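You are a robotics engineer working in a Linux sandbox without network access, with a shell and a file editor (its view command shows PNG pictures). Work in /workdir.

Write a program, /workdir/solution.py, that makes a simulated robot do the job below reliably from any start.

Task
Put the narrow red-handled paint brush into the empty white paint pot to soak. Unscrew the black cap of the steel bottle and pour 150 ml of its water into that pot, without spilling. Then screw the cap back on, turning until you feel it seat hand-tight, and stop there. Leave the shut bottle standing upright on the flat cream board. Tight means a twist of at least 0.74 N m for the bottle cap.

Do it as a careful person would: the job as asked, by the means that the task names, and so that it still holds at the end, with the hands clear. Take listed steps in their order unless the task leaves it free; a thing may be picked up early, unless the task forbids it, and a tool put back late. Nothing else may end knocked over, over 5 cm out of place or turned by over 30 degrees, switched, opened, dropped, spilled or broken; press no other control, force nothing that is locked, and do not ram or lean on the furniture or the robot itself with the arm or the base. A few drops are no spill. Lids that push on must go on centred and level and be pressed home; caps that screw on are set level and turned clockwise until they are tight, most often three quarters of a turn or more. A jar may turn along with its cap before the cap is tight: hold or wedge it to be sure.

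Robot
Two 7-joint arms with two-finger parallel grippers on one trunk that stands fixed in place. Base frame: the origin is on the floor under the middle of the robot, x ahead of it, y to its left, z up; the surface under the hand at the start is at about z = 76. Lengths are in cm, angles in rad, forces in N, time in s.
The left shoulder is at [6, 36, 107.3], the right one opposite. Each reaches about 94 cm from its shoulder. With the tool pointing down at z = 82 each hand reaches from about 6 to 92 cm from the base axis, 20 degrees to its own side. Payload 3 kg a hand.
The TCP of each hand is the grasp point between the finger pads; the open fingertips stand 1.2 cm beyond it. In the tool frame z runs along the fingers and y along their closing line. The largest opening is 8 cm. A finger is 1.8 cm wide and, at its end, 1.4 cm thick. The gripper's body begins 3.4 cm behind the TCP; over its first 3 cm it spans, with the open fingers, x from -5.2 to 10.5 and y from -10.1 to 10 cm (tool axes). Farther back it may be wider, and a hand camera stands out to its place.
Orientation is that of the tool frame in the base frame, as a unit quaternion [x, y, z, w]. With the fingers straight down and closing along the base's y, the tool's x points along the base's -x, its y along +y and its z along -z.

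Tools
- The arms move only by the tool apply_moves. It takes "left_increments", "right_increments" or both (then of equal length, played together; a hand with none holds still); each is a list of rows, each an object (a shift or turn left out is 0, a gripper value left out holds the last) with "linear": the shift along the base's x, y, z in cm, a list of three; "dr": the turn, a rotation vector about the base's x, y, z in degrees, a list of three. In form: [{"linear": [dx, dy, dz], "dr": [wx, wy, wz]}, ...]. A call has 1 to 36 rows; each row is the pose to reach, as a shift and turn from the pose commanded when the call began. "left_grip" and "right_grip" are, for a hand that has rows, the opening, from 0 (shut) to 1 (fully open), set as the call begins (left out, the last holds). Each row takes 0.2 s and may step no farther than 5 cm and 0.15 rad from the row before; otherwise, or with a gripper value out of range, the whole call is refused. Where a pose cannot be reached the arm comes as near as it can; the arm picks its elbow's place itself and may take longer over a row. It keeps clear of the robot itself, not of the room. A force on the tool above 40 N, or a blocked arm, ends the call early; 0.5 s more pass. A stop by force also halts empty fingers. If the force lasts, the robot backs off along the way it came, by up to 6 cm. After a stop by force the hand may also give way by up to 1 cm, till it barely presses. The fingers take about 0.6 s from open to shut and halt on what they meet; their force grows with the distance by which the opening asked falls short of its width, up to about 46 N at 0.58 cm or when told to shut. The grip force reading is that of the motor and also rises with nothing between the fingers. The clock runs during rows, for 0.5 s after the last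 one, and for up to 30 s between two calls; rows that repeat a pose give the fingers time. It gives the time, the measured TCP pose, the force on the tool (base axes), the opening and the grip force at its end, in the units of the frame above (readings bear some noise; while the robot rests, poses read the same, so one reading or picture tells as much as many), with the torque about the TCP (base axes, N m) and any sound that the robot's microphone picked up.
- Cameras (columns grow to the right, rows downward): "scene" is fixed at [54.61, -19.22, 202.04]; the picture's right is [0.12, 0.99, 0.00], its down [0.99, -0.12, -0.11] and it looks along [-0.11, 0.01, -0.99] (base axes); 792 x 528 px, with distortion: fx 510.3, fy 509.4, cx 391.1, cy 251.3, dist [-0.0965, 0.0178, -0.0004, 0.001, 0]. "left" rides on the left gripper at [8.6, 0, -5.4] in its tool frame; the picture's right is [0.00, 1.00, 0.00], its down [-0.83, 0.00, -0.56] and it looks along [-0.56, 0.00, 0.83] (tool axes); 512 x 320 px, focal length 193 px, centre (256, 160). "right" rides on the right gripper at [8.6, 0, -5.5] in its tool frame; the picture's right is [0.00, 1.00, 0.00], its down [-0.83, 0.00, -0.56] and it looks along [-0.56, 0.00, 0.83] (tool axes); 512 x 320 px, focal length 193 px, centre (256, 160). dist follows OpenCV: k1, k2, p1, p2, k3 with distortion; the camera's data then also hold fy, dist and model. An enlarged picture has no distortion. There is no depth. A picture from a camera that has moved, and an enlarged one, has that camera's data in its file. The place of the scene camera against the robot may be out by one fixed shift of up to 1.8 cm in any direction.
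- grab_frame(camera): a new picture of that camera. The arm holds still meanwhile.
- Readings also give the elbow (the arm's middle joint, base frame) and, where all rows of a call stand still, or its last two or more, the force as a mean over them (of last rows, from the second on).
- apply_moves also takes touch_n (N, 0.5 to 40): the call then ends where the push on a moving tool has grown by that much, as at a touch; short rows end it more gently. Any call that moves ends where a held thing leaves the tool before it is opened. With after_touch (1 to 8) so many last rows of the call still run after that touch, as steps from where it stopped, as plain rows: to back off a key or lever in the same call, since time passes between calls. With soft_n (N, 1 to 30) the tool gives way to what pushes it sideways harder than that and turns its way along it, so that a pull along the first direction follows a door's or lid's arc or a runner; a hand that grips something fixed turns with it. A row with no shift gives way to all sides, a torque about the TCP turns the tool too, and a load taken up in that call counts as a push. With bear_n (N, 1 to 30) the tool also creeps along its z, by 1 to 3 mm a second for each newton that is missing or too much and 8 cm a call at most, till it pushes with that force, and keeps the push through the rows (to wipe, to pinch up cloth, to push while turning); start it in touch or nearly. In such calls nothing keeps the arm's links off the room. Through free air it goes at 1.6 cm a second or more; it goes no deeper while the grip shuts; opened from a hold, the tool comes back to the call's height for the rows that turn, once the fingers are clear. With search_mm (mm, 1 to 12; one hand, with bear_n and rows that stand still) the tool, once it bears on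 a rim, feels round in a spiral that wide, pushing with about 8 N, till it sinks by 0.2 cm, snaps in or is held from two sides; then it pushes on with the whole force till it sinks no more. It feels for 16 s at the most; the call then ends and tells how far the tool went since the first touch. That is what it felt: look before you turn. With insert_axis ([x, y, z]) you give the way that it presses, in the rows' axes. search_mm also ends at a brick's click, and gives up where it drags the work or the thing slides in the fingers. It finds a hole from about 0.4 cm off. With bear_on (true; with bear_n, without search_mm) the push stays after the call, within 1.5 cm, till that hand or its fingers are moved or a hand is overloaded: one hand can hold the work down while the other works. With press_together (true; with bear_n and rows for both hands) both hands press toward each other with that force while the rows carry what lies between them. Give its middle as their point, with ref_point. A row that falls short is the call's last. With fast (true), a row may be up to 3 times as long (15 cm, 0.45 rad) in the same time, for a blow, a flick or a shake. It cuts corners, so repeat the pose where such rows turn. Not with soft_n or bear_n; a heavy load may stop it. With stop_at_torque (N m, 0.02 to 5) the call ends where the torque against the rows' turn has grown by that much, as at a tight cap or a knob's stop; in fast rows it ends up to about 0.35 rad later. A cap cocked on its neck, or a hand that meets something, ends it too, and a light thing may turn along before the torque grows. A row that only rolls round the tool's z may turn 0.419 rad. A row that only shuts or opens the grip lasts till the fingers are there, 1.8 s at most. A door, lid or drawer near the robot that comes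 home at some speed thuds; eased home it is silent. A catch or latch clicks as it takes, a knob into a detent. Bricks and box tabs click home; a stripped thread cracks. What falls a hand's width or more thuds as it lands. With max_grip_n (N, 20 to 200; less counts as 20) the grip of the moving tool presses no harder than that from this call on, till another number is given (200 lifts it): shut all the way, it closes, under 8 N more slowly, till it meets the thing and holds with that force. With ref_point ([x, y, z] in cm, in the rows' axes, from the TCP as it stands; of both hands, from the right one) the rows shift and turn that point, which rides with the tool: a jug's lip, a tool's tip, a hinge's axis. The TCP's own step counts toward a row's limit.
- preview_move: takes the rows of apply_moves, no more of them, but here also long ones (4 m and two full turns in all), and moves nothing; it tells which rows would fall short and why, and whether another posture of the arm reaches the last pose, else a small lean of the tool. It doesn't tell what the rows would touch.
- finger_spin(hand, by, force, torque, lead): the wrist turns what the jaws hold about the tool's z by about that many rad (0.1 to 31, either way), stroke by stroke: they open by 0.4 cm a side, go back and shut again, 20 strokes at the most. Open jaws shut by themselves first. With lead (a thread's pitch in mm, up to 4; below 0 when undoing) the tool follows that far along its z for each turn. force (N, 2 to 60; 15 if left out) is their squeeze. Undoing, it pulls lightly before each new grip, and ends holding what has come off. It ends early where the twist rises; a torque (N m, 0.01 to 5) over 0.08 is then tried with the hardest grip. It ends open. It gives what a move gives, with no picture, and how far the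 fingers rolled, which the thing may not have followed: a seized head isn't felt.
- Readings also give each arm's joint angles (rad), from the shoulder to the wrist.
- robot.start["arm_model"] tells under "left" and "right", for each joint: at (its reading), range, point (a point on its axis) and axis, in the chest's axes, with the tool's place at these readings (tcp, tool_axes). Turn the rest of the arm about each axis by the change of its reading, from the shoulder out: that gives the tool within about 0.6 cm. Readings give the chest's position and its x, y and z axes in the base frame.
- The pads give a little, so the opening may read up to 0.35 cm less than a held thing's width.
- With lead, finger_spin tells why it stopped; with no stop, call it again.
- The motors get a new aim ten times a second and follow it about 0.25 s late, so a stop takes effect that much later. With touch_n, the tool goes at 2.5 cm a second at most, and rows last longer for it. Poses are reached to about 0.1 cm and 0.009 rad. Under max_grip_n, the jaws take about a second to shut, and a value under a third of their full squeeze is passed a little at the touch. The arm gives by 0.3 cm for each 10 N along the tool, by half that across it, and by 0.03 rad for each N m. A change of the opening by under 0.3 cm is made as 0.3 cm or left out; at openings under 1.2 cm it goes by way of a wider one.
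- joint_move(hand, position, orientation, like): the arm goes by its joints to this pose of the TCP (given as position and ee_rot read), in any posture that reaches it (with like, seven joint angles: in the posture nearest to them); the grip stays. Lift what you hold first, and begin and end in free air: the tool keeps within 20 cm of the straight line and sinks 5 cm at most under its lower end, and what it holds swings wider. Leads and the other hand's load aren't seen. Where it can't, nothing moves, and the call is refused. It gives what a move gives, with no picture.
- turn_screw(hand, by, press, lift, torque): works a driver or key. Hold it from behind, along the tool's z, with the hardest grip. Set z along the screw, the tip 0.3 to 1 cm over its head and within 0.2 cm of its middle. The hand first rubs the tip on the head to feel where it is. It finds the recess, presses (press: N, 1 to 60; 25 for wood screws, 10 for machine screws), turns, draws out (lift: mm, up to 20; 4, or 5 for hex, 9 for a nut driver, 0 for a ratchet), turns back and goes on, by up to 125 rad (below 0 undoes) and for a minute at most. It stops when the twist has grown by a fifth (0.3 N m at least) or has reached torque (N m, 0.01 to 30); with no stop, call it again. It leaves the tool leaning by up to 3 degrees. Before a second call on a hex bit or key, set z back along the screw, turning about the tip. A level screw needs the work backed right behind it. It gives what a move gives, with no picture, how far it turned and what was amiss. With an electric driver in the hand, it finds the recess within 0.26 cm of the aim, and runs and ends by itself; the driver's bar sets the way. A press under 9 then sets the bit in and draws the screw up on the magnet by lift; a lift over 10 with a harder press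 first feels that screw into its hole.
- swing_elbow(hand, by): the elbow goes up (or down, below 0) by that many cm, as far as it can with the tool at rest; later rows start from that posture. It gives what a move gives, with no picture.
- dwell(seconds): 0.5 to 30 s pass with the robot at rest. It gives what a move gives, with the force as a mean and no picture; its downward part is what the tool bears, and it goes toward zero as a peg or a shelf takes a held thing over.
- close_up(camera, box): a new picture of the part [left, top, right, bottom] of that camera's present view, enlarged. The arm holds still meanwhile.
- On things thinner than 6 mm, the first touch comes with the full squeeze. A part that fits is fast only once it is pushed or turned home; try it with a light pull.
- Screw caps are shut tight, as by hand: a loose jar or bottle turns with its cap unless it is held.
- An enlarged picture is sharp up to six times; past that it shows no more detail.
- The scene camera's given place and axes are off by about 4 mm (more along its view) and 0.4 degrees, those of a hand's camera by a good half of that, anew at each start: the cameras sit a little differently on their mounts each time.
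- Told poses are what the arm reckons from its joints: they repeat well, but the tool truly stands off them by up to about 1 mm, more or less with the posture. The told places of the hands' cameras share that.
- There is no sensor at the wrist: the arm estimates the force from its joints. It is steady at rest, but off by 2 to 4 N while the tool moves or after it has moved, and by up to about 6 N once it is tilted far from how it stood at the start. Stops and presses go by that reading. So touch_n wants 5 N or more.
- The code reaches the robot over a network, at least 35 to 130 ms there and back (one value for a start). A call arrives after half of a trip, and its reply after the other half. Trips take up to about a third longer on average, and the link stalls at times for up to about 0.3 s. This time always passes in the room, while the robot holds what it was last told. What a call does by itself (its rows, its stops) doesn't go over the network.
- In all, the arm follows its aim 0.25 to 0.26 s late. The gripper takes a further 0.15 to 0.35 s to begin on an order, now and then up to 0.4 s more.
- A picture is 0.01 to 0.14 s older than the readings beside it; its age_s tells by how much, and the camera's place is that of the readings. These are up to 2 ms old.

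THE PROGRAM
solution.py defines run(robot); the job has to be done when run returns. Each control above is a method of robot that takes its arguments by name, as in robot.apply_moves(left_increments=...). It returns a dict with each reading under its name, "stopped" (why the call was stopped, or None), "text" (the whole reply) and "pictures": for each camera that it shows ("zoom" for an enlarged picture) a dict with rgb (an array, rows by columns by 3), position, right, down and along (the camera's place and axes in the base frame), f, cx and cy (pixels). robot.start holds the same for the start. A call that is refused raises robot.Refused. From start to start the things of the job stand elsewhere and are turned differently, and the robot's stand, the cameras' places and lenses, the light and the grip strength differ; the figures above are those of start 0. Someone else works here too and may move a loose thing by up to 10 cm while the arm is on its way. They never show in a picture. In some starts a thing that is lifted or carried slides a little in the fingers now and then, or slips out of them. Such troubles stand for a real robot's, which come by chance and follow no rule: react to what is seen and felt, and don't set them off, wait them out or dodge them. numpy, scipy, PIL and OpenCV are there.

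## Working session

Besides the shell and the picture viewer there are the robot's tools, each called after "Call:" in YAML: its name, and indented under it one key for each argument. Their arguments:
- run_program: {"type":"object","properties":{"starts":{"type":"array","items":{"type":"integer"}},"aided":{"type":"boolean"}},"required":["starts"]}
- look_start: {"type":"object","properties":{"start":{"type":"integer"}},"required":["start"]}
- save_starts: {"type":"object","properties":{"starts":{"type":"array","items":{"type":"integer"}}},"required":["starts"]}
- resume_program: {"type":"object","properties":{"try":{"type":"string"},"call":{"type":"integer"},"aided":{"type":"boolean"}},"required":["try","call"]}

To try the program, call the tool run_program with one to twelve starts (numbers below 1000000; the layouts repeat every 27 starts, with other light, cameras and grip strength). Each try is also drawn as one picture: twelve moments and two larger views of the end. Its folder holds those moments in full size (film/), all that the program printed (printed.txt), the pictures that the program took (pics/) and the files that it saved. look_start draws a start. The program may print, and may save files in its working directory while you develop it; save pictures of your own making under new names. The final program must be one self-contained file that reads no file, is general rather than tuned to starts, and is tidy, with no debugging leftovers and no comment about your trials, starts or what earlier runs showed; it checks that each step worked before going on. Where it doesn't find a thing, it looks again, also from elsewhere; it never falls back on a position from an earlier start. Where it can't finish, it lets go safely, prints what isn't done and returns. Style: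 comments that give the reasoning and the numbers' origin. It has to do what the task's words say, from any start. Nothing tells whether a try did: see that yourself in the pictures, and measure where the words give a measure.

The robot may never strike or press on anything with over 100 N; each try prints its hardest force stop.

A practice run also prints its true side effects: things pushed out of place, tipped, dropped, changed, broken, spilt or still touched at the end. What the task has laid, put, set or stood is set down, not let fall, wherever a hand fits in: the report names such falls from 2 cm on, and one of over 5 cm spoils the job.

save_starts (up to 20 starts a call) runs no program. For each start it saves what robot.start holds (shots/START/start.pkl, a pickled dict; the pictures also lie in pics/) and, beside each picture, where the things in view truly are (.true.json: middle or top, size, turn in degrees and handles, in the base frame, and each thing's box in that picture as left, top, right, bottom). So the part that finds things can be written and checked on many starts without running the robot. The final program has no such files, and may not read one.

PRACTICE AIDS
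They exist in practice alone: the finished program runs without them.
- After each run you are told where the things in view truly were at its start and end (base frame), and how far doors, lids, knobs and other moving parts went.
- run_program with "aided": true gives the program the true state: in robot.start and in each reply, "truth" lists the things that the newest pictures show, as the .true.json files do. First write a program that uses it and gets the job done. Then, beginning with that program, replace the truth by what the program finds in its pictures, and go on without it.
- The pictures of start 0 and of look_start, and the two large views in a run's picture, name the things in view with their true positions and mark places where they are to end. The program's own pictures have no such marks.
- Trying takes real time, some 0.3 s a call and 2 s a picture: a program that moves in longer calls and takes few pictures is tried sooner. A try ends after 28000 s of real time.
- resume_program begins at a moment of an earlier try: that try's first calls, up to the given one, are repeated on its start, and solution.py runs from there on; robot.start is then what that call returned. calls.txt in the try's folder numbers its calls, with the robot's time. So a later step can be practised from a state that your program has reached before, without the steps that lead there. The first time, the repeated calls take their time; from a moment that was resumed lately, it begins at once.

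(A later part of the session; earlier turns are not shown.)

```bash
cd /workdir; cat dev/build.sh; cat dev/log.py dev/t4.py; cat src/10_base.py src/20_arm.py src/30_view.py
```

```text
#!/bin/bash
cd /workdir; cat src/*.py "$@" > solution.py; python3 -c "import ast;ast.parse(open('solution.py').read())"; wc -l solution.py
# ---- dev logging (goes to log.txt in the run folder)
import pickle,time as _time
_F=[None]; _T0=_time.time(); DRY=False
def LOG(*a):
    if _F[0] is None: _F[0]=open('log.txt','w')
    print(*a,file=_F[0],flush=True)
np.set_printoptions(precision=2,suppress=True,linewidth=200)
_call=Hand.call
_N=[0]; TRUE={}
_NAMES=dict(pot='paint pot',bottle='steel bottle',board='sample board',brush='narrow paint brush',cap='bottle cap')
def _logged(self,control,**a):
    try: r=_call(self,control,**a)
    except self.robot.Refused as e:
        _N[0]+=1; LOG('REFUSED',control,self.name,e); raise
    _N[0]+=1; h=self.name
    for t in r.get('truth',[]):
        o=TRUE.get(t['name'])
        if o and norm(np.array(o['centre'])-t['centre'])>1.5 and min(norm(x.pose[0]-t['centre']) for x in(self,self.other))>16: LOG('MOVED',t['name'],o['centre'],t['centre'],o.get('yaw'),t.get('yaw'),t.get('tilt'))
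    TRUE.update({t['name']:t for t in r.get('truth',[])})
    if control not in('grab_frame','close_up'):
        extra=[l for l in r['text'].split('\n') if not l.startswith(('left_','right_','chest','time','left joints','right joints','stops so far'))]
        opt={k:v for k,v in a.items() if k not in('position','orientation','like','hand') and 'increments' not in k}
        LOG(f"#{_N[0]} {control[:5]} t{r.get('time')} R{int(_time.time()-_T0)} {h[0]}",r.get(h+'_position'),'F',r.get(h+'_ft_force'),'M',r.get(h+'_moment'),'w',r.get(h+'_grip_width'),'q',np.round(r.get(h+'_joint angles'),2).tolist(),opt or '',*(extra and ['!!']+extra))
        for hh in (self,):
            for nm in ('steel bottle','bottle cap','narrow paint brush'):
                t=[t for t in r.get('truth',[]) if t['name']==nm]
                if t and len(hh.load) and norm(np.array(t[0]['centre'])-hh.pose[0])<10: LOG('    held',nm[-6:],hh.pose[1].T@(t[0]['centre']-hh.pose[0]),'tilt',t[0].get('tilt'),round(np.degrees(np.arccos(min(1,np.abs(hh.pose[1][2,[0,2]]).max())))))
    else: LOG(f"#{_N[0]} pic {a.get('camera')} R{int(_time.time()-_T0)}")
    return r
Hand.call=_logged
_find=find
def find(thing,views,edge,near=None):
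    p,s=_find(thing,views,edge,near); t=TRUE.get(_NAMES[thing])
    LOG('  find',thing,len(views),p,round(s,2),*(['err',p[:2]-t['centre'][:2],round(np.degrees(wrap(p[2]-np.radians(t['yaw']))),1) if thing=='brush' else ''] if t and p is not None else []))
    return p,s
def _trace(cls,*names):
    for n in names:
        def mk(f,n=n):
            def g(*a,**k):
                t=_time.process_time(); r=f(*a,**k); s=repr(r).replace('\n',' ').replace('array','').replace('np.float64','').replace('  ',' ')
                LOG(f'  <{n} {_time.process_time()-t:.1f}s',s[:170]); return r
            return g
        if isinstance(cls,dict): cls[n]=mk(cls[n])
        else: setattr(cls,n,mk(getattr(cls,n)))
Hand.__repr__=lambda s:s.name
_trace(globals(),'camera_error','find_leaning_brush','table_edges')
_trace(BrushWork,'plan','pick','put_in','lay_down')
_trace(Bottle,'plan_hold','take','plan_move','plan_work','lower','stands_on_board')
_trace(Cap,'go_over','lift_off')
_gi=GiveUp.__init__
GiveUp.__init__=lambda s,*a:(LOG('GIVEUP',*a),_gi(s,*a))[1]
def _plain(o):
    return {k:(v.name if isinstance(v,Hand) else v) for k,v in vars(o).items() if k not in('bench','world','gauge','bottle','dose')}
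def save_state(B,name,W=None,C=None,P=None):
    c=_plain(C) if C else {}
    if c.get('seen'): c['seen']=(vars(c['seen'][0]),*c['seen'][1:])
    pickle.dump(dict(n=_N[0],world=vars(B.world),edge=B.edge,scene=B.scene_cloth,w=_plain(W) if W else {},c=c,p=_plain(P) if P else {},hands=[{k:v for k,v in vars(h).items() if k not in('robot','other','readings','arm')} for h in B.hands]),open(name+'.pkl','wb')); LOG('STATE',name,_N[0])
def load_state(robot,path):
    S=pickle.load(open(path,'rb'))
    st=pickle.load(open(path.rsplit('/',1)[0]+'/start.pkl','rb')); rd=dict(st); rd.update(robot.start)
    class Rb:
        start=st
        def __getattr__(s,k): return getattr(robot,k)
    B=Bench.__new__(Bench); B.left,B.right=B.hands=[Hand(Rb(),k,rd) for k in('left','right')]; B.left.other,B.right.other=B.right,B.left
    B.world=World.__new__(World); vars(B.world).update(S['world']); B.edge=S['edge']; B.scene_cloth=S['scene']; _N[0]=S['n']
    for h,d in zip(B.hands,S['hands']): vars(h).update(d)
    W=Bottle(B); C=Cap(W); P=Pour(W)
    for k,v in S['w'].items(): setattr(W,k,getattr(B,v) if isinstance(v,str) and v in('left','right') else v)
    vars(C).update(S['c']); vars(P).update(S['p'])
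    if C.seen: v=View.__new__(View); vars(v).update(C.seen[0]); C.seen=(v,*C.seen[1:])
    pickle.dump(st,open('start.pkl','wb'))
    return B,W,C,P
_init=Bench.__init__
def _init2(self,robot):
    pickle.dump({k:v for k,v in robot.start.items() if k!='pictures'},open('start.pkl','wb')); _init(self,robot)
Bench.__init__=_init2
def dump(W,Q):
    H,w=W.holder,W.world; pot=w.foot('pot'); P=W.carrier(H,OPEN_BOTTLE); _,toward,side=Q.way
    opts=[pot+d*heading(a)+z*UP for d in (19,24) for a in BEARINGS for z in (0,6)]
    paths=[[(H.aim[0]+14*UP,H.aim[1]),(pour_pose(o,toward,side,0)[0]*FLAT+(H.aim[0][2]+14)*UP,H.aim[1])]+[pour_pose(o,toward,side,t) for t in TILTS[1:]] for o in opts]
    for p in paths: p.append((p[-1][0]+6*UP,pour_pose(pot,toward,side,np.radians(122))[1]))
    _,c=P.follow(H.joints,paths); c+=[3*(segment_distance(pot,o,o+14*heading(toward))<13) for o in opts]; k=c.argmin(); LOG('dump',c[k],opts[k])
    a=H.aim; H.glide(*paths[k],step=3,swing=0.14); H.wait(3); H.glide(*paths[k][-2::-1],a,step=3,swing=0.14)
_O={}
def _keep(cls,key):
    f=cls.__init__
    def g(self,*a): f(self,*a); _O[key]=self
    cls.__init__=g
_keep(Bench,'B');_keep(Bottle,'W');_keep(Cap,'C');_keep(Pour,'P')
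def _after(cls,n,name):
    f=getattr(cls,n)
    def g(self,*a):
        r=f(self,*a); save_state(_O['B'],name,_O['W'],_O['C'],_O['P']); return r
    setattr(cls,n,g)
for a in((BrushWork,'run','brush'),(Bottle,'hold','hold'),(Cap,'unscrew','open'),(Pour,'run','poured'),(Cap,'screw_on','shut')): _after(*a)
_run=run
def run(robot):
    """MODE: D dry, W wet"""
    if MODE=='D': Pour.dose=lambda P:P.tip_to(TILTS[3],0.1)
    try: _run(robot)
    except Exception as e:
        import traceback; LOG(traceback.format_exc()); print('EXC',repr(e))
MODE='W'
"""Put the red brush into the pot, pour 150 ml from the bottle, shut it and stand it on the board.

One hand holds the bottle from the side and pours by rolling its wrist. The other works the cap
from above and, during the pour, reads the water level in the pot with its camera. Every thing
is found in pictures and looked at again just before it is touched; every motion is first played
through on a model of the arms and the table. Lengths are in cm, angles in rad, forces in N.
"""
import contextlib
import itertools

import cv2
import numpy as np
from scipy import ndimage, optimize
from scipy.spatial.transform import Rotation

UP = np.array([0.0, 0.0, 1.0])
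FLAT = np.array([1.0, 1.0, 0.0])
TABLE = 76.0

# Shapes of the things, measured in rectified close-ups. Heights count from a thing's foot.
BOARD_HALF = np.array([10.0, 14.0])
BOARD_TOP = 1.2
POT_HEIGHT, POT_RIM, POT_FOOT = 12.0, 6.72, 5.65     # outer radii at the rim and at the foot
POT_FLOOR, POT_FLOOR_RADIUS = 0.7, 5.4
BOTTLE_RADIUS, SHOULDER = 3.28, 17.5
NECK_RADIUS, NECK_FOOT, MOUTH, BORE = 2.08, 19.5, 23.8, 1.8
BOTTLE_PROFILE = ([SHOULDER, 18.0, 18.5, 19.0, 19.5, 19.8],                  # heights, radii
                  [BOTTLE_RADIUS, 3.22, 3.09, 2.82, 2.3, NECK_RADIUS])
# The bottle is held from the side near its centre of mass, with the camera on top. The TCP stays
# 0.35 cm short of its axis, which leaves 0.5 cm between the bottle and the palm.
GRIP_HEIGHT, SHORT = 9.0, 0.35
CAP_RADIUS, CAP_FOOT, CAP_BAND, CAP_TOP = 2.5, 22.2, 24.3, 26.7
SPOUT_RADIUS, LUG_REACH = 0.76, 3.7                  # a thin loop stands out of the cap's band
CAP_GRIP = 23.8           # the TCP's height on the cap, which leaves 0.5 cm between spout and palm
# Along the brush, from its middle toward the bristles.
BRUSH_HALF, FERRULE, BRISTLES = 10.85, 1.8, 5.2
BRUSH_LEVEL = 0.75                                   # height of its axis as it lies
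HANDLE_WIDTH = ([-10.85, -9.0, -7.0, -2.0, 0.0, 1.8], [0.55, 0.9, 1.0, 0.78, 1.1, 1.25])  # halves
CLUTTER = 13.5                                       # the tallest other things: paint tins, 13.1

# The planner's grid over the table.
CELL = 1.5
GRID = [np.arange(4, 128, CELL), np.arange(-96, 96, CELL), TABLE + np.arange(0, 60, CELL)]

# A hand's camera in the tool frame: its place and, as columns, its right, down and along.
CAMERA_PLACE = np.array([8.6, 0.0, -5.4])
CAMERA_AXES = np.array([[0.0, -0.827, -0.562], [1.0, 0.0, 0.0], [0.0, -0.562, 0.827]])


class GiveUp(Exception):
    """A step cannot be done."""


# ---------------------------------------------------------------------------------- geometry

def norm(v):
    return np.linalg.norm(v, axis=-1)


def unit(v):
    v = np.asarray(v, float)
    return v / np.maximum(norm(v), 1e-9)[..., None]


def heading(angle):
    angle = np.asarray(angle, float)
    return np.stack([np.cos(angle), np.sin(angle), 0 * angle], -1)


def bearing(v):
    return np.arctan2(v[..., 1], v[..., 0])


def wrap(angle):
    return (angle + np.pi) % (2 * np.pi) - np.pi


def turn(axis, angle):
    return Rotation.from_rotvec(np.asarray(axis, float) * angle).as_matrix()


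def turn_between(start, end):
    """The rotation vector, in the base frame, that takes one orientation to another."""
    return Rotation.from_matrix(end @ np.swapaxes(start, -1, -2)).as_rotvec()


def frame(z, x):
    """The orientation with this z axis and with its x axis as near to the given one as can be."""
    z = unit(z)
    x = unit(x - z * (z @ x))
    return np.column_stack([x, np.cross(z, x), z])


def sideways(angle):
    """Tool level and pointing along a bearing, camera on top."""
    return frame(heading(angle), UP)


def downward(angle):
    """Tool straight down, its camera looking along a bearing."""
    return frame(-UP, -heading(angle))


def on_table(xy, height=0.0):
    return np.array([xy[0], xy[1], TABLE + height])


def circle(count):
    return heading(np.arange(count) * 2 * np.pi / count)


def mesh(*axes):
    return np.stack(np.meshgrid(*axes, indexing="ij"), -1).reshape(-1, len(axes))


def segment_distance(points, a, b):
    along = np.clip((points - a) @ (b - a) / ((b - a) @ (b - a)), 0, 1)
    return norm(points - a - along[..., None] * (b - a))


def cylinder_distance(points, centre, radius, top):
    """Signed distance from an upright cylinder that stands on the table."""
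    out, above = norm((points - centre)[..., :2]) - radius, points[..., 2] - top
    inside = np.minimum(np.maximum(out, above), 0)
    return np.hypot(np.maximum(out, 0), np.maximum(above, 0)) + inside


def between(poses, step, swing):
    """Poses filled in along straight legs, at most step and swing apart; the first is left out."""
    filled = []
    for (p0, r0), (p1, r1) in zip(poses, poses[1:]):
        spin = turn_between(r0, r1)
        count = int(np.ceil(max(norm(p1 - p0) / step, norm(spin) / swing, 1e-6)))
        filled += [(p0 + (p1 - p0) * t, turn(spin, t) @ r0) for t in np.arange(1, count + 1) / count]
    return filled


def camera_pose(eye, target, roll):
    """The tool pose that puts a hand's camera at eye, aimed at target, with the bottom of its
    picture toward the bearing roll."""
    along = unit(target - eye)
    right = unit(np.cross(heading(roll) - 0.3 * UP, along))
    tool = np.column_stack([right, np.cross(along, right), along]) @ CAMERA_AXES.T
    tool = Rotation.from_matrix(tool).as_matrix()
    return eye - tool @ CAMERA_PLACE, tool


# -------------------------------------------------------------------------------- kinematics

def box_shell(low, high, spacing=2.6):
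    axes = [np.linspace(a, b, int(np.ceil((b - a) / spacing)) + 1) for a, b in zip(low, high)]
    points = mesh(*axes)
    return points[(np.isclose(points, low) | np.isclose(points, high)).any(1)]


# The gripper's body and its camera as points in the tool frame, from the robot's description.
GRIPPER = np.vstack([box_shell([-5.2, -10.2, -10.4], [3.4, 10.2, -3.4], 3.5),
                     box_shell([5.5, -2.0, -9.5], [10.6, 2.0, -3.4], 4.0)])


class Arm:
    """Kinematics and bulk of one arm, for many postures at once."""

    def __init__(self, start, name):
        model = start["arm_model"][name]
        chest, axes = np.array(start["chest position"]), np.array(start["chest axes"])
        self.side = 1 if name == "left" else -1
        self.home = np.array(model["at"])
        self.low, self.high = np.array(model["range"]).T
        self.pivots = chest + np.array(model["point"]) @ axes
        self.axes = unit(np.array(model["axis"]) @ axes)
        self.tcp = chest + np.array(model["tcp"]) @ axes
        self.tool = Rotation.from_matrix((np.array(model["tool_axes"]) @ axes).T).as_matrix()
        self.skews = np.array([np.cross(np.eye(3), axis) for axis in self.axes])
        self.shoulder = self.pivots[0]
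        self.links, self.centres, self.radii = map(np.array, zip(*self._balls()))

    def _balls(self):
        """(link, centre, radius) of balls that cover the links as the pictures show them."""
        shoulder, _, upper, elbow, wrist = self.pivots[:5]
        forearm = self.axes[4] * np.sign(self.axes[4] @ (elbow - wrist))
        inward = -self.side * self.axes[5]          # the forearm's thin half runs on this side
        balls = [(1, shoulder + t * (upper - shoulder), 7.0) for t in (0.0, 0.35, 0.7)]
        balls += [(2, elbow + s * self.axes[3], 6.8) for s in (-5, 5)]
        balls += [(4, wrist + s * forearm, 6.0) for s in (22, 29, 36)]
        balls += [(4, wrist + s * forearm + 7.5 * inward, 5.0) for s in (0, 6, 12, 18)]
        balls += [(5, wrist, 5.5)]
        balls += [(6, self.tcp + self.tool @ [0, 0, z], 4.8) for z in (-13, -17, -21, -25)]
        balls += [(6, self.tcp + self.tool @ [4.2, y, -13], 3.3) for y in (-4.2, 4.2)]
        return balls

    def _chain(self, joints):
        angles = (joints - self.home)[:, :, None, None]
        steps = (np.eye(3) + np.sin(angles) * self.skews
                 + (1 - np.cos(angles)) * (self.skews @ self.skews))
        shifts = self.pivots - np.einsum("nkij,kj->nki", steps, self.pivots)
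        for k in range(1, 7):
            shifts[:, k] = shifts[:, k - 1] + np.einsum("nij,nj->ni", steps[:, k - 1], shifts[:, k])
            steps[:, k] = steps[:, k - 1] @ steps[:, k]
        return steps, shifts

    def poses(self, joints):
        turns, shifts = self._chain(joints)
        return turns[:, 6] @ self.tcp + shifts[:, 6], turns[:, 6] @ self.tool

    def balls(self, joints):
        turns, shifts = self._chain(joints)
        return np.einsum("nkij,kj->nki", turns[:, self.links], self.centres) + shifts[:, self.links]

    def solve(self, places, tools, joints, rounds):
        """Least joint motion toward the poses, which is how the arm picks its elbow's place too.
        Gives the joints and what is left of the error, with 30 cm weighing as much as 1 rad."""
        for left in range(rounds, -1, -1):
            turns, shifts = self._chain(joints)
            place = turns[:, 6] @ self.tcp + shifts[:, 6]
            error = np.hstack([(places - place) / 30, turn_between(turns[:, 6] @ self.tool, tools)])
            if not left:
                return joints, norm(error)
            pivots = np.einsum("nkij,kj->nki", turns, self.pivots) + shifts
            axes = np.einsum("nkij,kj->nki", turns, self.axes)
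            rates = np.concatenate([np.cross(axes, place[:, None] - pivots) / 30, axes], 2)
            damped = np.swapaxes(rates, 1, 2) @ rates + 1e-3 * np.eye(6)
            step = (rates @ np.linalg.solve(damped, error[..., None]))[..., 0]
            step *= np.minimum(1, 0.45 / (np.abs(step).max(1, keepdims=True) + 1e-9))
            joints = np.clip(joints + step, self.low, self.high)

    def slack(self, joints):
        """How far the nearest joint is from its stop. The elbow is straight at 0.47 rad, where
        the arm can neither reach on nor feel forces, so that counts as a stop too."""
        stops = np.minimum(joints - self.low, self.high - joints).min(-1)
        return np.minimum(stops, (joints[..., 3] - 0.47) / 2)


# ---------------------------------------------------------------------------------- pictures

def ramp(values, low, high):
    return np.clip((values - low) / (high - low), 0, 1)


def average(values, axis=None, least=0.0):
    """Mean of what is not nan, as if filled up with zeros to that share of all the values."""
    count = np.maximum(np.isfinite(values).sum(axis), least * np.size(values, axis))
    return np.nansum(values, axis) / np.maximum(count, 1e-9)


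class View:
    """A picture together with the camera that took it."""

    def __init__(self, picture):
        self.rgb = np.asarray(picture["rgb"], np.float32)
        self.eye = np.array(picture["position"], float)
        self.axes = unit([picture["right"], picture["down"], picture["along"]])
        self.focal = np.array([picture["f"], picture.get("fy", picture["f"])], float)
        self.centre = np.array([picture["cx"], picture["cy"]], float) - 0.5
        self.lens = picture.get("dist")
        self.size = np.array(self.rgb.shape[1::-1])
        self.hidden = np.zeros(self.rgb.shape[:2], np.uint8)     # pixels that show the robot
        self.doubt = 0.0                                         # how far the camera may be out

    def tones(self, blur):
        """Lightness, greenness and warmth as log ratios, so that a cast or a shadow only adds."""
        red, green, blue = np.moveaxis(np.log(cv2.GaussianBlur(self.rgb, (0, 0), blur) + 4), 2, 0)
        tones = np.dstack([(red + green + blue) / 3, green - (red + blue) / 2, red - blue])
        tones[self.hidden > 0] = np.nan
        return tones

    def cloth_tone(self):
        """The purple cloth is the least green of what covers much of the table, or None."""
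        tones = self.sample(self.tones(1.0), mesh(np.arange(45, 95), np.arange(-40, 40), [TABLE]))
        tones = tones[np.isfinite(tones[:, 0])]
        if len(tones) < 300:
            return None
        return np.median(tones[tones[:, 1] < np.percentile(tones[:, 1], 45)], 0)

    def classify(self, cloth):
        """Grade each pixel against the cloth. Whatever is grey, white or cream is 0.08 to 0.13
        greener than it, in light and in shadow; the red handle is 0.5 to 1 warmer."""
        self.light, self.green, self.warm = cv2.split(self.tones(1.0) - cloth.astype(np.float32))
        neutral = ramp(self.green, 0.02, 0.08)
        self.red = ramp(self.warm, 0.25, 0.5) * ramp(-self.green, -0.02, 0.06)
        self.solid = np.maximum.reduce([neutral, self.red, ramp(-self.warm, 0.3, 0.4)])
        self.pale = neutral * ramp(self.warm, -0.15, -0.05) * ramp(-self.warm, -0.55, -0.4)
        self.dark = ramp(-self.light, 0.3, 0.8)
        return self

    def project(self, points):
        """Column and row of each point; far outside the picture for those behind the camera."""
        local = (np.asarray(points, float) - self.eye) @ self.axes.T
        x, y = np.moveaxis(local[..., :2] / np.maximum(local[..., 2:], 1e-3), -1, 0)
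        if self.lens is not None:
            k1, k2, p1, p2, k3 = self.lens
            r2 = np.minimum(x * x + y * y, 1.5)
            gain = 1 + r2 * (k1 + r2 * (k2 + r2 * k3))
            x, y = (x * gain + 2 * p1 * x * y + p2 * (r2 + 2 * x * x),
                    y * gain + 2 * p2 * x * y + p1 * (r2 + 2 * y * y))
        pixels = np.stack([x, y], -1) * self.focal + self.centre
        return np.where(local[..., 2:] > 0.5, np.clip(pixels, -9e3, 9e3), -9e3)

    def read(self, image, pixels):
        """An image's values between its pixels; nan outside of it."""
        flat = pixels.reshape(-1, 2).astype(np.float32)
        padded = np.resize(flat, (len(flat) // 1024 + 1, 1024, 2))       # remap wants a block
        values = cv2.remap(image, padded, None, cv2.INTER_LINEAR,
                           borderMode=cv2.BORDER_CONSTANT, borderValue=(np.nan,) * 4)
        values = values.reshape(-1, *image.shape[2:])[:len(flat)]
        return values.reshape(pixels.shape[:-1] + image.shape[2:])

    def sample(self, image, points):
        return self.read(image, self.project(points))

    def scale(self, point):
        """Pixels to the cm at a point."""
        return self.focal[0] / max((point - self.eye) @ self.axes[2], 1.0)

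    def hide(self, points):
        """Leave out the pixels of a convex body that is given by points on it."""
        pixels = self.project(points)
        pixels = pixels[pixels[:, 0] > -9e3]
        if len(pixels) >= 3:
            cv2.fillConvexPoly(self.hidden, cv2.convexHull(np.round(pixels).astype(np.int32)), 1)

    def hide_balls(self, centres, radii):
        rays = unit(centres - self.eye)
        across = unit(np.cross(rays, self.axes[1]))
        for centre, radius, a, b in zip(centres, radii, across, np.cross(rays, across)):
            self.hide(centre + radius * circle(12)[:, :2] @ [a, b])

    def outline(self, body, count=90):
        """Points all round the silhouette of a convex body, and the way outward at each."""
        rays = (body - self.eye) @ self.axes.T
        flat = rays[:, :2] / np.maximum(rays[:, 2:], 0.5)
        ring = cv2.convexHull((flat * 1000).astype(np.float32), returnPoints=False)[:, 0]
        ring = np.append(ring, ring[0])
        lengths = np.cumsum([0, *norm(np.diff(unit(rays[ring]), axis=0))])
        at = (np.arange(count) + 0.5) / count * lengths[-1]
        points = np.column_stack([np.interp(at, lengths, c) for c in body[ring].T])
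        edges = np.diff(body[ring], axis=0)[np.searchsorted(lengths, at) - 1]
        outward = unit(np.cross(edges, points - self.eye))
        return points, outward * np.sign(((points - body.mean(0)) * outward).sum(1))[:, None]


# The white side of an open finger, which faces the hand's camera from the plane x = 0.9 of the
# tool frame: straight pieces of its outline as (y, z) to (y, z), with the white on their left.
FINGER_OUTLINE = np.array([[[4.90, 0.79], [4.85, -0.77]], [[5.50, 1.01], [5.00, 1.06]],
                           [[5.43, -0.77], [5.42, 0.78]], [[4.93, -0.81], [6.02, -2.42]],
                           [[6.80, -2.43], [5.75, -0.77]]])


def camera_error(view, place, tool):
    """How far a hand's camera truly is from its told place, in the tool frame.

    The mount differs by some mm from day to day. The open fingers are always in the picture and
    always at the same place, so the shift that lays their outline onto it is that error."""
    along = np.linspace(0.12, 0.88, 9)[:, None, None]
    starts, ends = FINGER_OUTLINE[:, 0], FINGER_OUTLINE[:, 1]
    middle = starts + along * (ends - starts)
    inward = 0.07 * unit(ends - starts)[:, ::-1] * [-1, 1]

    def both_fingers(points):
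        points = np.insert(points.reshape(-1, 2), 0, 0.9, axis=1)
        return place + np.vstack([points, points * [1, -1, 1]]) @ tool.T

    inner, outer = both_fingers(middle + inward), both_fingers(middle - inward)
    grey = np.log(cv2.GaussianBlur(view.rgb.mean(2), (0, 0), 0.8) + 10)

    def contrast(errors):
        moved = (errors @ tool.T)[:, None]
        step = view.sample(grey, inner - moved) - view.sample(grey, outer - moved)
        return np.nan_to_num(np.tanh(step)).mean(1)

    best = np.zeros(3)
    for span, count in ((0.9, 19), (0.1, 11)):
        errors = best + mesh(*[np.linspace(-span, span, count)] * 3)
        scores = contrast(errors)
        best = errors[scores.argmax()]
    return best, scores.max()
```

```bash
cd /workdir; cat src/40_find.py
```

```text
# ---------------------------------------------------------------------------- finding things
# A thing is found in two stages. A few probes, tried all over the table, name likely places.
# At each of these its silhouette is then fitted to the pictures: the score is the step in a
# colour class across that outline, 1 for a perfect fit.

def lathe(profile, sides=36):
    """Points on a body of revolution that is given as (radius, height) pairs."""
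    return np.vstack([radius * circle(sides) + height * UP for radius, height in profile])


POT = lathe([(POT_FOOT, 0), (POT_RIM, POT_HEIGHT)])
BOTTLE = lathe([(BOTTLE_RADIUS, 0.2), (BOTTLE_RADIUS, SHOULDER), (NECK_RADIUS, NECK_FOOT)])
BOARD = mesh(*[[-half, half] for half in BOARD_HALF], [0, BOARD_TOP])


def laid(points, poses):
    """A thing's own points for each of its poses (x, y, bearing) on the table."""
    poses = np.asarray(poses, float)[..., None, :]
    return (poses * FLAT + points[:, :1] * heading(poses[..., 2])
            + points[:, 1:2] * heading(poses[..., 2] + np.pi / 2) + (TABLE + points[:, 2:]) * UP)


def probe(view, channel, points, poses):
    return average(view.sample(channel, laid(np.array(points, float), poses)), -1, least=0.5)


def peaks(poses, scores, count, apart=4.0):
    found, scores = [], scores.copy()
    for _ in range(min(count, len(scores))):
        found.append(poses[scores.argmax()])
        scores[norm((poses - found[-1])[:, :2]) < apart] = -9
    return found


def climb(score, start, spans, rounds=4):
    """Grid search that narrows round its best. The score is also told the grid's step."""
    best, spans = np.array(start, float), np.array(spans, float)
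    for _ in range(rounds):
        trials = best + mesh(*[np.linspace(-span, span, 7 if span else 1) for span in spans])
        values = score(trials, spans[0] / 3)
        best, spans = trials[values.argmax()], spans / 2.5
    return best, values.max()


def step_across(view, channel, points, outward, gap):
    """By how much a channel drops across an outline; nan where that is out of sight."""
    gap = max(gap, 3.0 / view.scale(points.reshape(-1, 3).mean(0)))       # 3 px of blur
    return sum(view.sample(channel, points - reach * outward)
               - view.sample(channel, points + reach * outward) for reach in (gap, gap / 2)) / 2


def fit_body(view, channel, body, pose, span, swing=0.0, hidden=None):
    """Pose (x, y, bearing) and score of a convex thing near a pose, from one picture."""
    for spans in ([span, span, swing], [span / 8, span / 8, swing / 8]):
        points, outward = view.outline(laid(body, pose))
        if hidden is not None:
            keep = ~hidden(points)
            points, outward = points[keep], outward[keep]
        if len(points) < 10:
            return pose, 0.0
        own = (points - on_table(pose)) @ turn(UP, pose[2])

        def score(poses, gap):
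            return average(step_across(view, channel, laid(own, poses), outward, gap), -1, least=0.6)

        pose, value = climb(score, pose, spans, 3)
    return pose, value


def fit_pot(view, pose, span, _):
    return fit_body(view, view.pale, POT, pose, span)


def fit_board(view, pose, span, _):
    return fit_body(view, view.pale, BOARD, pose, span, swing=0.2)


def fit_bottle(view, pose, span, edge):
    """The body's outline is left out where the neck rises out of it, and where it has the pale
    floor behind it, past the table's edge. Half of the score goes to the black cap."""
    def no_cloth_behind(points):
        rays = unit(points - view.eye)
        neck = on_table(pose) + np.linspace(NECK_FOOT, CAP_BAND, 5)[:, None] * UP - view.eye
        lands = view.eye[0] + rays[:, 0] * (view.eye[2] - TABLE) / np.maximum(-rays[:, 2], 0.01)
        return (norm(np.cross(rays[:, None], neck)).min(1) < CAP_RADIUS + 0.4) | (lands < edge)

    pose, score = fit_body(view, view.solid, BOTTLE, pose, span, hidden=no_cloth_behind)
    cap = view.sample(view.dark, laid(lathe([(1.6, CAP_FOOT + 1), (0.9, CAP_BAND)], 8), pose))
    return pose, score * (0.5 + 0.5 * np.nan_to_num(cap, nan=0.6).mean())


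def brush_outline(end_level):
    """Points and outward ways on the red handle's outline, then on that of the grey head."""
    along = np.linspace(-9.5, 1.2, 10)
    sides = [([s, side * np.interp(s, *HANDLE_WIDTH), BRUSH_LEVEL], [0, side, 0])
             for s in along for side in (-1, 1)]
    ends = [([-BRUSH_HALF, t / 3, end_level], [-1, 0, 0]) for t in (-0.6, 0, 0.6)]
    ends += [([FERRULE, t, 1.3], [1, 0, 0]) for t in (-0.6, -0.2, 0.2, 0.6)]
    head = [([s, side * 1.28, BRUSH_LEVEL], [0, side, 0]) for s in (3, 5, 7, 9) for side in (-1, 1)]
    return [np.swapaxes(part, 0, 1) for part in (np.array(sides + ends), np.array(head))]


def fit_brush(view, pose, span, _):
    end_on = (on_table(pose) - view.eye) @ heading(pose[2]) > BRUSH_HALF
    outline = brush_outline(0.2 if end_on else 1.2)      # the end's lower or its upper edge shows

    def score(poses, gap):
        gap = max(gap, 0.55)             # from close by, the outline is no truer than this
        steps = [step_across(view, channel, laid(points, poses), outward @ turn(UP, -pose[2]), gap)
                 for channel, (points, outward) in zip((view.red, view.solid), outline)]
        return average(np.concatenate(steps, -1), -1, least=0.8)

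    return climb(score, pose, [span, span, 0.08 * span], 5)


def facing(view, places):
    """Poses at these places whose own x points away from the camera."""
    return places * FLAT + bearing(places - view.eye)[:, None] * UP


def guess_pot(views, places):
    """Cast onto the table, foot and rim are circles; the outline runs on whichever reaches farther."""
    ways, scores = circle(10), 0
    for view in views:
        spread = (view.eye[2] - TABLE) / (view.eye[2] - TABLE - POT_HEIGHT)
        lean = ((spread - 1) * (places - view.eye) * FLAT)[:, None]
        rim = (lean * ways).sum(2, keepdims=True) + spread * POT_RIM > POT_FOOT
        outline = places[:, None] + np.where(rim, lean + spread * POT_RIM * ways, POT_FOOT * ways)
        scores += average(view.sample(view.pale, outline - 1.5 * ways)
                          - view.sample(view.pale, outline + 1.5 * ways), 1, least=0.5)
    return peaks(places * FLAT, scores, 5)


def guess_bottle(views, places):
    inside = [[0, 0, z] for z in (1, 5, 9, 13, 17)]
    outside = [[0, y, z] for y in (-5.2, 5.2) for z in (5, 11, 17)]
    scores = sum(probe(view, view.solid, inside, places * FLAT)
                 - probe(view, view.solid, outside, facing(view, places))
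                 + 0.5 * probe(view, view.dark, [[0, 0, CAP_BAND]], places * FLAT) for view in views)
    return peaks(places * FLAT, scores, 6)


def guess_board(views, places):
    inside = mesh([-8, 0, 8], [-12, -4, 4, 12], [BOARD_TOP])
    outside = np.vstack([mesh([-12.5, 12.5], [-10, 0, 10], [0.5]), mesh([-6, 6], [-16.5, 16.5], [0.5])])
    places = places[::3]
    places = places[sum(np.nan_to_num(view.sample(view.pale, places)) for view in views) > 0.5]
    poses = (places[:, None] * FLAT + np.outer(np.arange(12) * np.pi / 12, UP)).reshape(-1, 3)
    scores = sum(probe(view, view.pale, inside, poses) - probe(view, view.pale, outside, poses)
                 for view in views)
    return peaks(poses, scores, 4, apart=10)


def guess_brush(views, places):
    """Red for 12 cm and no wider than 2.5 cm, which tells it from a pencil or a printed logo."""
    handle = mesh(np.linspace(-9, 1, 6), [-0.4, 0.4], [BRUSH_LEVEL])
    beside = np.vstack([mesh([-8, -4, 0], [-2.3, 2.3], [BRUSH_LEVEL]), mesh([-13, 4], [0], [1])])
    head = mesh([3.5, 6.5, 9], [0], [1])
    places = (places[:, None] + mesh([0, 0.5], [0, 0.5], [BRUSH_LEVEL])).reshape(-1, 3)
    places = places[sum(np.nan_to_num(view.sample(view.red, places)) for view in views) > 0.6]
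    angles = np.arange(48) * np.pi / 24
    poses = (places[:, None] * FLAT + 4.5 * heading(angles) + angles[:, None] * UP).reshape(-1, 3)
    scores = sum(probe(view, view.red, handle, poses) - probe(view, view.red, beside, poses)
                 + 0.4 * probe(view, view.solid - view.red, head, poses) for view in views)
    return peaks(poses, scores, 5, apart=2.5)


FINDERS = {"pot": (guess_pot, fit_pot), "bottle": (guess_bottle, fit_bottle),
           "board": (guess_board, fit_board), "brush": (guess_brush, fit_brush)}


def shift_of(thing, old, new):
    """How far a thing's points lie apart in two poses, roughly. The board has no front or back."""
    swing = {"brush": 8 * wrap(new[2] - old[2]), "board": 4 * wrap(2 * (new[2] - old[2]))}
    return norm((new - old)[:2]) + abs(swing.get(thing, 0))


def find(thing, views, edge, near=None):
    """The best pose (x, y, bearing) of a thing and its score, near where it was or anywhere on
    the table, which begins at x = edge."""
    guess, fit = FINDERS[thing]
    places = mesh(np.arange(edge + 2, 115.0), np.arange(-90, 76.0), [TABLE])
    if near is not None:
        places = places[norm((places - near)[:, :2]) < 21]
    best = near, 0.0
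    for pose in guess(views, places) + ([] if near is None else [near]):
        poses, scores = map(np.array, zip(*[fit(view, pose, 1.2 + view.doubt, edge) for view in views]))
        errors = [view.doubt + 0.006 * norm(view.eye - on_table(pose)) for view in views]
        weights = np.maximum(scores, 1e-3) ** 4 / np.square(errors)
        pose = weights @ poses / weights.sum()
        # A picture may well have the thing hidden, so the poorest ones count for little.
        score = 0.7 * scores.max() + 0.3 * np.sort(scores)[-2:].min()
        if near is not None and shift_of(thing, near, pose) > 2.5:
            score -= 0.08                    # a half-hidden thing fits in other ways too
        if score > best[1] and pose[0] > edge + 1:
            best = pose, score
    return best


def find_leaning_brush(views, pot):
    """Tip and end of the brush as it stands on the pot's floor and leans on its rim, and how
    red its handle then is. Put in upside down, it would show no red above the rim."""
    def ends(trials):
        side, askew, out = trials.T              # it only rests with its tip on the far side
        tip = pot - out[:, None] * heading(side + askew) + (POT_FLOOR + 0.4) * UP
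        rest = pot + (POT_RIM - 0.8) * heading(side) + (POT_HEIGHT + 0.4) * UP
        return tip, tip + 2 * BRUSH_HALF * unit(rest - tip)

    def score(trials, _):
        tip, end = ends(trials)
        points = end[:, None] + np.linspace(0.6, 9, 8)[:, None] * unit(tip - end)[:, None]
        values = []
        for view in views:
            beside = 1.7 * unit(np.cross(end - tip, end - view.eye))[:, None]
            around = [points + beside, points - beside, (end + unit(end - tip))[:, None]]
            values.append(average(view.sample(view.red, points), 1, least=0.5)
                          - average(view.sample(view.red, np.hstack(around)), 1))
        return 0.8 * np.sort(values, 0)[-2:].mean(0) + 0.2 * np.min(values, 0)

    trials = mesh(np.arange(0, 2 * np.pi, 0.04), np.linspace(-0.9, 0.9, 7), [1.5, 3.0, 4.5])
    scores = score(trials, 0) - 0.05 * np.abs(trials[:, 1])
    return np.array(ends(trials))[:, scores.argmax()], scores.max()


def snap(view, points, outward, motions, reach):
    """How much of each small motion lays an outline onto the sharpest edges within reach of it,
    and the share of its points that then lie within 0.6 mm of theirs."""
    offsets = np.linspace(-reach, reach, 81)
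    green = cv2.GaussianBlur(view.rgb[..., 1], (0, 0), 0.7)
    profiles = view.sample(green, points[:, None] + offsets[:, None] * outward[:, None])
    seen = np.isfinite(profiles).all(1)
    if seen.sum() < 3 * len(motions):
        return np.zeros(len(motions)), 0.0
    slopes = ndimage.gaussian_filter1d(profiles[seen], 2, axis=1, order=1, mode="nearest")
    found = offsets[np.abs(slopes).argmax(1)]
    rates = np.column_stack([(motion * outward).sum(1) for motion in motions])[seen]
    fit = optimize.least_squares(lambda amounts: rates @ amounts - found, np.zeros(len(motions)),
                                 loss="cauchy", f_scale=0.04)
    return fit.x, (np.abs(fit.fun) < 0.06).sum() / len(points)


def refine_pot(view, foot):
    """The pot's foot as this camera sees it, to a fraction of a mm, and the fit's score. The rim
    is free to shift on its own, which takes up the error of the camera's axes."""
    lean = np.zeros(3)
    for reach in (0.7, 0.4, 0.25):
        points, outward = view.outline(foot + POT + POT[:, 2:] / POT_HEIGHT * lean)
        high = (points - foot)[:, 2:] / POT_HEIGHT
        amounts, score = snap(view, points, outward, [*np.eye(3), high * [1, 0, 0], high * [0, 1, 0]], reach)
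        foot, lean = foot + amounts[:3], lean + [*amounts[3:], 0]
    return foot, score


CAP = lathe([(CAP_RADIUS, CAP_FOOT), (CAP_RADIUS, CAP_BAND), (SPOUT_RADIUS, CAP_TOP)])


def refine_cap(view, foot):
    """The foot of the bottle whose cap this camera sees, and the fit's score."""
    for reach in (0.7, 0.4, 0.2):
        amounts, score = snap(view, *view.outline(foot + CAP), np.eye(3)[:2], reach)
        foot = foot + [*amounts, 0]
    return foot, score


def find_mouth(view, near):
    """The middle of the open mouth, a bright ring round a dark hole, and the fit's score."""
    light, ways = view.tones(1.5)[..., 0].copy(), circle(48)
    places = near + mesh(*[np.arange(-1.5, 1.55, 0.1)] * 2, [0])
    ring, hole = (view.sample(light, places[:, None] + radius * ways) for radius in (BORE + 0.12, BORE - 0.2))
    place = places[average(np.tanh(ring - hole), 1, least=0.7).argmax()]
    for _ in range(2):
        outward = unit(np.cross(np.cross(UP, ways), place + BORE * ways - view.eye))
        amounts, share = snap(view, place + BORE * ways, outward, np.eye(3), 0.15)
        place = place + amounts
    return place, share


def cap_skin():
    """Points on that side of a well gripped cap which faces the hand's camera, in the tool frame.
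    They reach a little past its lower edge, and leave out the middle, where the lug may be."""
    heights, angles = np.linspace(CAP_FOOT - 0.3, CAP_TOP, 40), np.linspace(0.2, 1.4, 30)
    radii = np.interp(heights, [CAP_BAND, 25.3, CAP_TOP], [CAP_RADIUS, 1.5, SPOUT_RADIUS])
    ways = heading(np.concatenate([-angles, angles]))
    return (radii[:, None, None] * ways + (CAP_GRIP - heights)[:, None, None] * UP).reshape(-1, 3)


def cap_slide(before, after):
    """The shift and the turn, in the tool frame, by which the cap has slid between two pictures,
    and how well its ribs and edges then match. It can only slide in the plane of the pads."""
    def texture(seen, blur):
        view, place, tool = seen
        grey, blur = np.log(view.rgb.mean(2) + 6), blur * view.focal[0] / 193
        image = np.tanh(4 * (cv2.GaussianBlur(grey, (0, 0), blur) - cv2.GaussianBlur(grey, (0, 0), 2.5 * blur)))
        return lambda points: view.sample(image, place + points @ tool.T)

    best, skin = np.zeros(3), cap_skin()
    for blur, spans in ((2.5, [1.8, 1.2, 0]), (1.3, [0.45, 0.45, 0.12]), (0.7, [0.15, 0.15, 0.06])):
        old, sample = texture(before, blur)(skin), texture(after, blur)

        def score(trials, _):
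            turned = skin @ Rotation.from_rotvec(trials[:, 2:] * [0, -1, 0]).as_matrix()
            new = sample(turned + np.insert(trials[:, :2], 1, 0, axis=1)[:, None])
            return average(old * new, 1) / np.sqrt(average(old ** 2) * average(new ** 2, 1) + 1e-9)

        best, match = climb(score, best, spans, 3)
    return np.insert(best[:2], 1, 0), turn([0, 1, 0], best[2]), match


def sharp_edges(view, axis):
    """Near 1 where the picture steps sharply along an axis, however faintly. That is how the
    steel bottle's outline shows against the room, unlike the soft edges of its highlights."""
    colours = np.log(cv2.GaussianBlur(view.rgb, (0, 0), 1.1) + 10)
    slopes = np.abs(np.gradient(colours, axis=axis)).max(2)
    around = cv2.GaussianBlur(slopes, (0, 0), 3.0)
    return cv2.GaussianBlur(np.clip((slopes - around) / (0.6 * around + 0.003), 0, 1), (0, 0), 0.8)


def bottle_sides(eye, centres, heights, up):
    """Both sides of the outline of trial bottles, each given by points on its axis and by their
    heights over its foot: the points at which the camera's rays graze the bottle's circles."""
    low, radii, high = (np.interp(heights + step, *BOTTLE_PROFILE)[..., None] for step in (-0.2, 0, 0.2))
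    above = ((eye - centres) @ up)[..., None]
    level = eye - centres - above * up
    cosine = np.clip((radii + (high - low) / 0.4 * above) / norm(level)[..., None], -1, 1)
    front, side = radii * cosine * unit(level), radii * np.sqrt(1 - cosine ** 2) * np.cross(up, unit(level))
    return np.hstack([centres + front - side, centres + front + side])


def bottle_ahead(view, foot):
    """The foot of the bottle that the open hand is about to take, and the fit's score."""
    upright, level = sharp_edges(view, 1), sharp_edges(view, 0)
    ahead, heights = unit((foot - view.eye) * FLAT), np.linspace(0.5, 21.5, 43)
    rim = 3.1 * heading(bearing(ahead) + np.linspace(2.3, 4.0, 14)) + 0.1 * UP       # of its foot
    ways = np.array([ahead, np.cross(UP, ahead)]) * norm((foot - view.eye) * FLAT) / view.focal[0]
    for steps in ((np.arange(-30, 31, 2), np.arange(-36, 37)), (np.arange(-3, 4), np.arange(-2, 3) / 2)):
        feet = (foot + mesh(*steps) @ ways)[:, None]                  # across, the steps are pixels
        sides = view.sample(upright, bottle_sides(view.eye, feet + heights[:, None] * UP, heights, UP))
        parts = [average(part, 1) for part in (*np.hsplit(sides, 2), view.sample(level, feet + rim))]
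        scores = np.prod(parts, 0) ** (1 / 3)
        foot = feet[scores.argmax(), 0]
    return foot, scores.max()


def bottle_sag(view, place, tool, least):
    """How far the held bottle has slid down in the fingers, and the fit's score. Well gripped,
    it has its shoulder just above the picture of the hand's camera; sliding, it brings it in."""
    trials = mesh(np.arange(least, 8.6, 0.25), np.arange(-0.3, 1.4, 0.1), [-0.1, 0, 0.1], np.linspace(-0.06, 0.06, 5))
    sag, depth, aside, lean = trials.T[..., None]
    ups = 2.0 + np.linspace(0, 1, 40) * np.minimum(6.6, MOUTH - GRIP_HEIGHT - sag - 2.3)
    centres = np.stack(np.broadcast_arrays(ups, aside, depth + lean * (ups - 5)), -1)
    sides = bottle_sides(view.eye, place + centres @ tool.T, GRIP_HEIGHT + ups + sag, tool[:, 0])
    # So near, the outline is faint and the highlights are wide: any trace of an edge counts.
    slopes = np.gradient(np.log(cv2.GaussianBlur(view.rgb, (0, 0), 1.0) + 10), axis=1)
    sharp = np.abs(slopes - cv2.GaussianBlur(slopes, (0, 0), 2.2)).max(2)
    scores = average(view.sample(cv2.GaussianBlur(np.tanh(100 * sharp), (0, 0), 1.2), sides), 1)
    best = (scores - 0.004 * sag[:, 0]).argmax()
    return sag[best, 0], scores[best]


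LUG_BEARINGS = np.arange(72) * np.pi / 36


def lug_contrast(view, foot):
    """For each bearing, by how much a thin bar there is darker than both its sides."""
    ways, across = heading(LUG_BEARINGS)[:, None], heading(LUG_BEARINGS + np.pi / 2)[:, None]
    bar = foot + ways * np.linspace(CAP_RADIUS + 0.6, LUG_REACH - 0.1, 6)[:, None] + (CAP_FOOT + 1) * UP
    light = view.tones(1.0)[..., 0].copy()
    beside = np.minimum(*[average(view.sample(light, bar + side * across), 1) for side in (-0.9, 0.9)])
    return beside - average(view.sample(light, bar), 1)


def sight_cap(views, near):
    """The foot of the bottle under the cap and the lug's bearing, from two opposite close-ups."""
    feet, scores = zip(*[refine_cap(view, near) for view in views])
    contrast = sum(np.maximum(lug_contrast(view, foot), 0) for view, foot in zip(views, feet))
    LOG('cap', np.mean(feet, 0) - near, feet[1] - feet[0], np.array(scores), round(np.degrees(LUG_BEARINGS[contrast.argmax()])), round(contrast.max(), 1), TRUE.get('steel bottle') and np.mean(feet, 0)[:2] - TRUE['steel bottle']['centre'][:2])
    return np.mean(feet, 0) if min(scores) > 0.4 else near, LUG_BEARINGS[contrast.argmax()]


def table_edges(views):
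    """The least and the greatest x at which most of what can be seen is cloth."""
    xs = np.arange(10, 128.0)
    points = mesh(xs, np.arange(-40, 40.0), [TABLE])
    solid = np.fmin.reduce([view.sample(np.maximum(view.solid, view.dark), points) for view in views])
    cloth = average(1 - solid.reshape(len(xs), -1), 1, least=0.15)
    return xs[np.argmax(cloth > 0.65)], xs[-1 - np.argmax(cloth[::-1] > 0.3)]


def clutter_heights(views, flat, tall):
    """How high anything can be on each cell of the planner's grid. A point is empty if some
    camera sees cloth behind it, or one of the flat outlines given. Nothing floats, so a cell is
    empty if two cameras see its cloth, or one while the robot or the tall things hide it from the rest."""
    levels = GRID[2][GRID[2] <= TABLE + CLUTTER]
    points = mesh(GRID[0], GRID[1], levels + 0.3).reshape(len(GRID[0]), len(GRID[1]), -1, 3)
    votes = doubts = 0
    for view in views:
        # Paint spots on the cloth are dropped, gaps in the tin's dark print are closed.
        solid = (np.nan_to_num(np.fmax(view.solid, view.dark), nan=1) > 0.5).astype(np.uint8)
        solid = cv2.morphologyEx(solid, cv2.MORPH_CLOSE, np.ones((3, 3)))
        for body in flat:
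            cv2.fillConvexPoly(solid, cv2.convexHull(np.round(view.project(body)).astype(np.int32)), 0)
        solid = cv2.morphologyEx(solid | view.hidden, cv2.MORPH_OPEN, np.ones((5, 5)))
        votes += view.sample(solid.astype(np.float32), points) < 0.5
        for body in tall:
            view.hide(body)
        doubts += view.sample(np.float32(solid > view.hidden), points[:, :, 0]) > 0.5
    heights = ((votes == 0) * (levels - TABLE + CELL)).max(2).clip(0, CLUTTER)
    return np.where(votes[..., 0] >= np.where(doubts, 2, 1), 0, heights)
```

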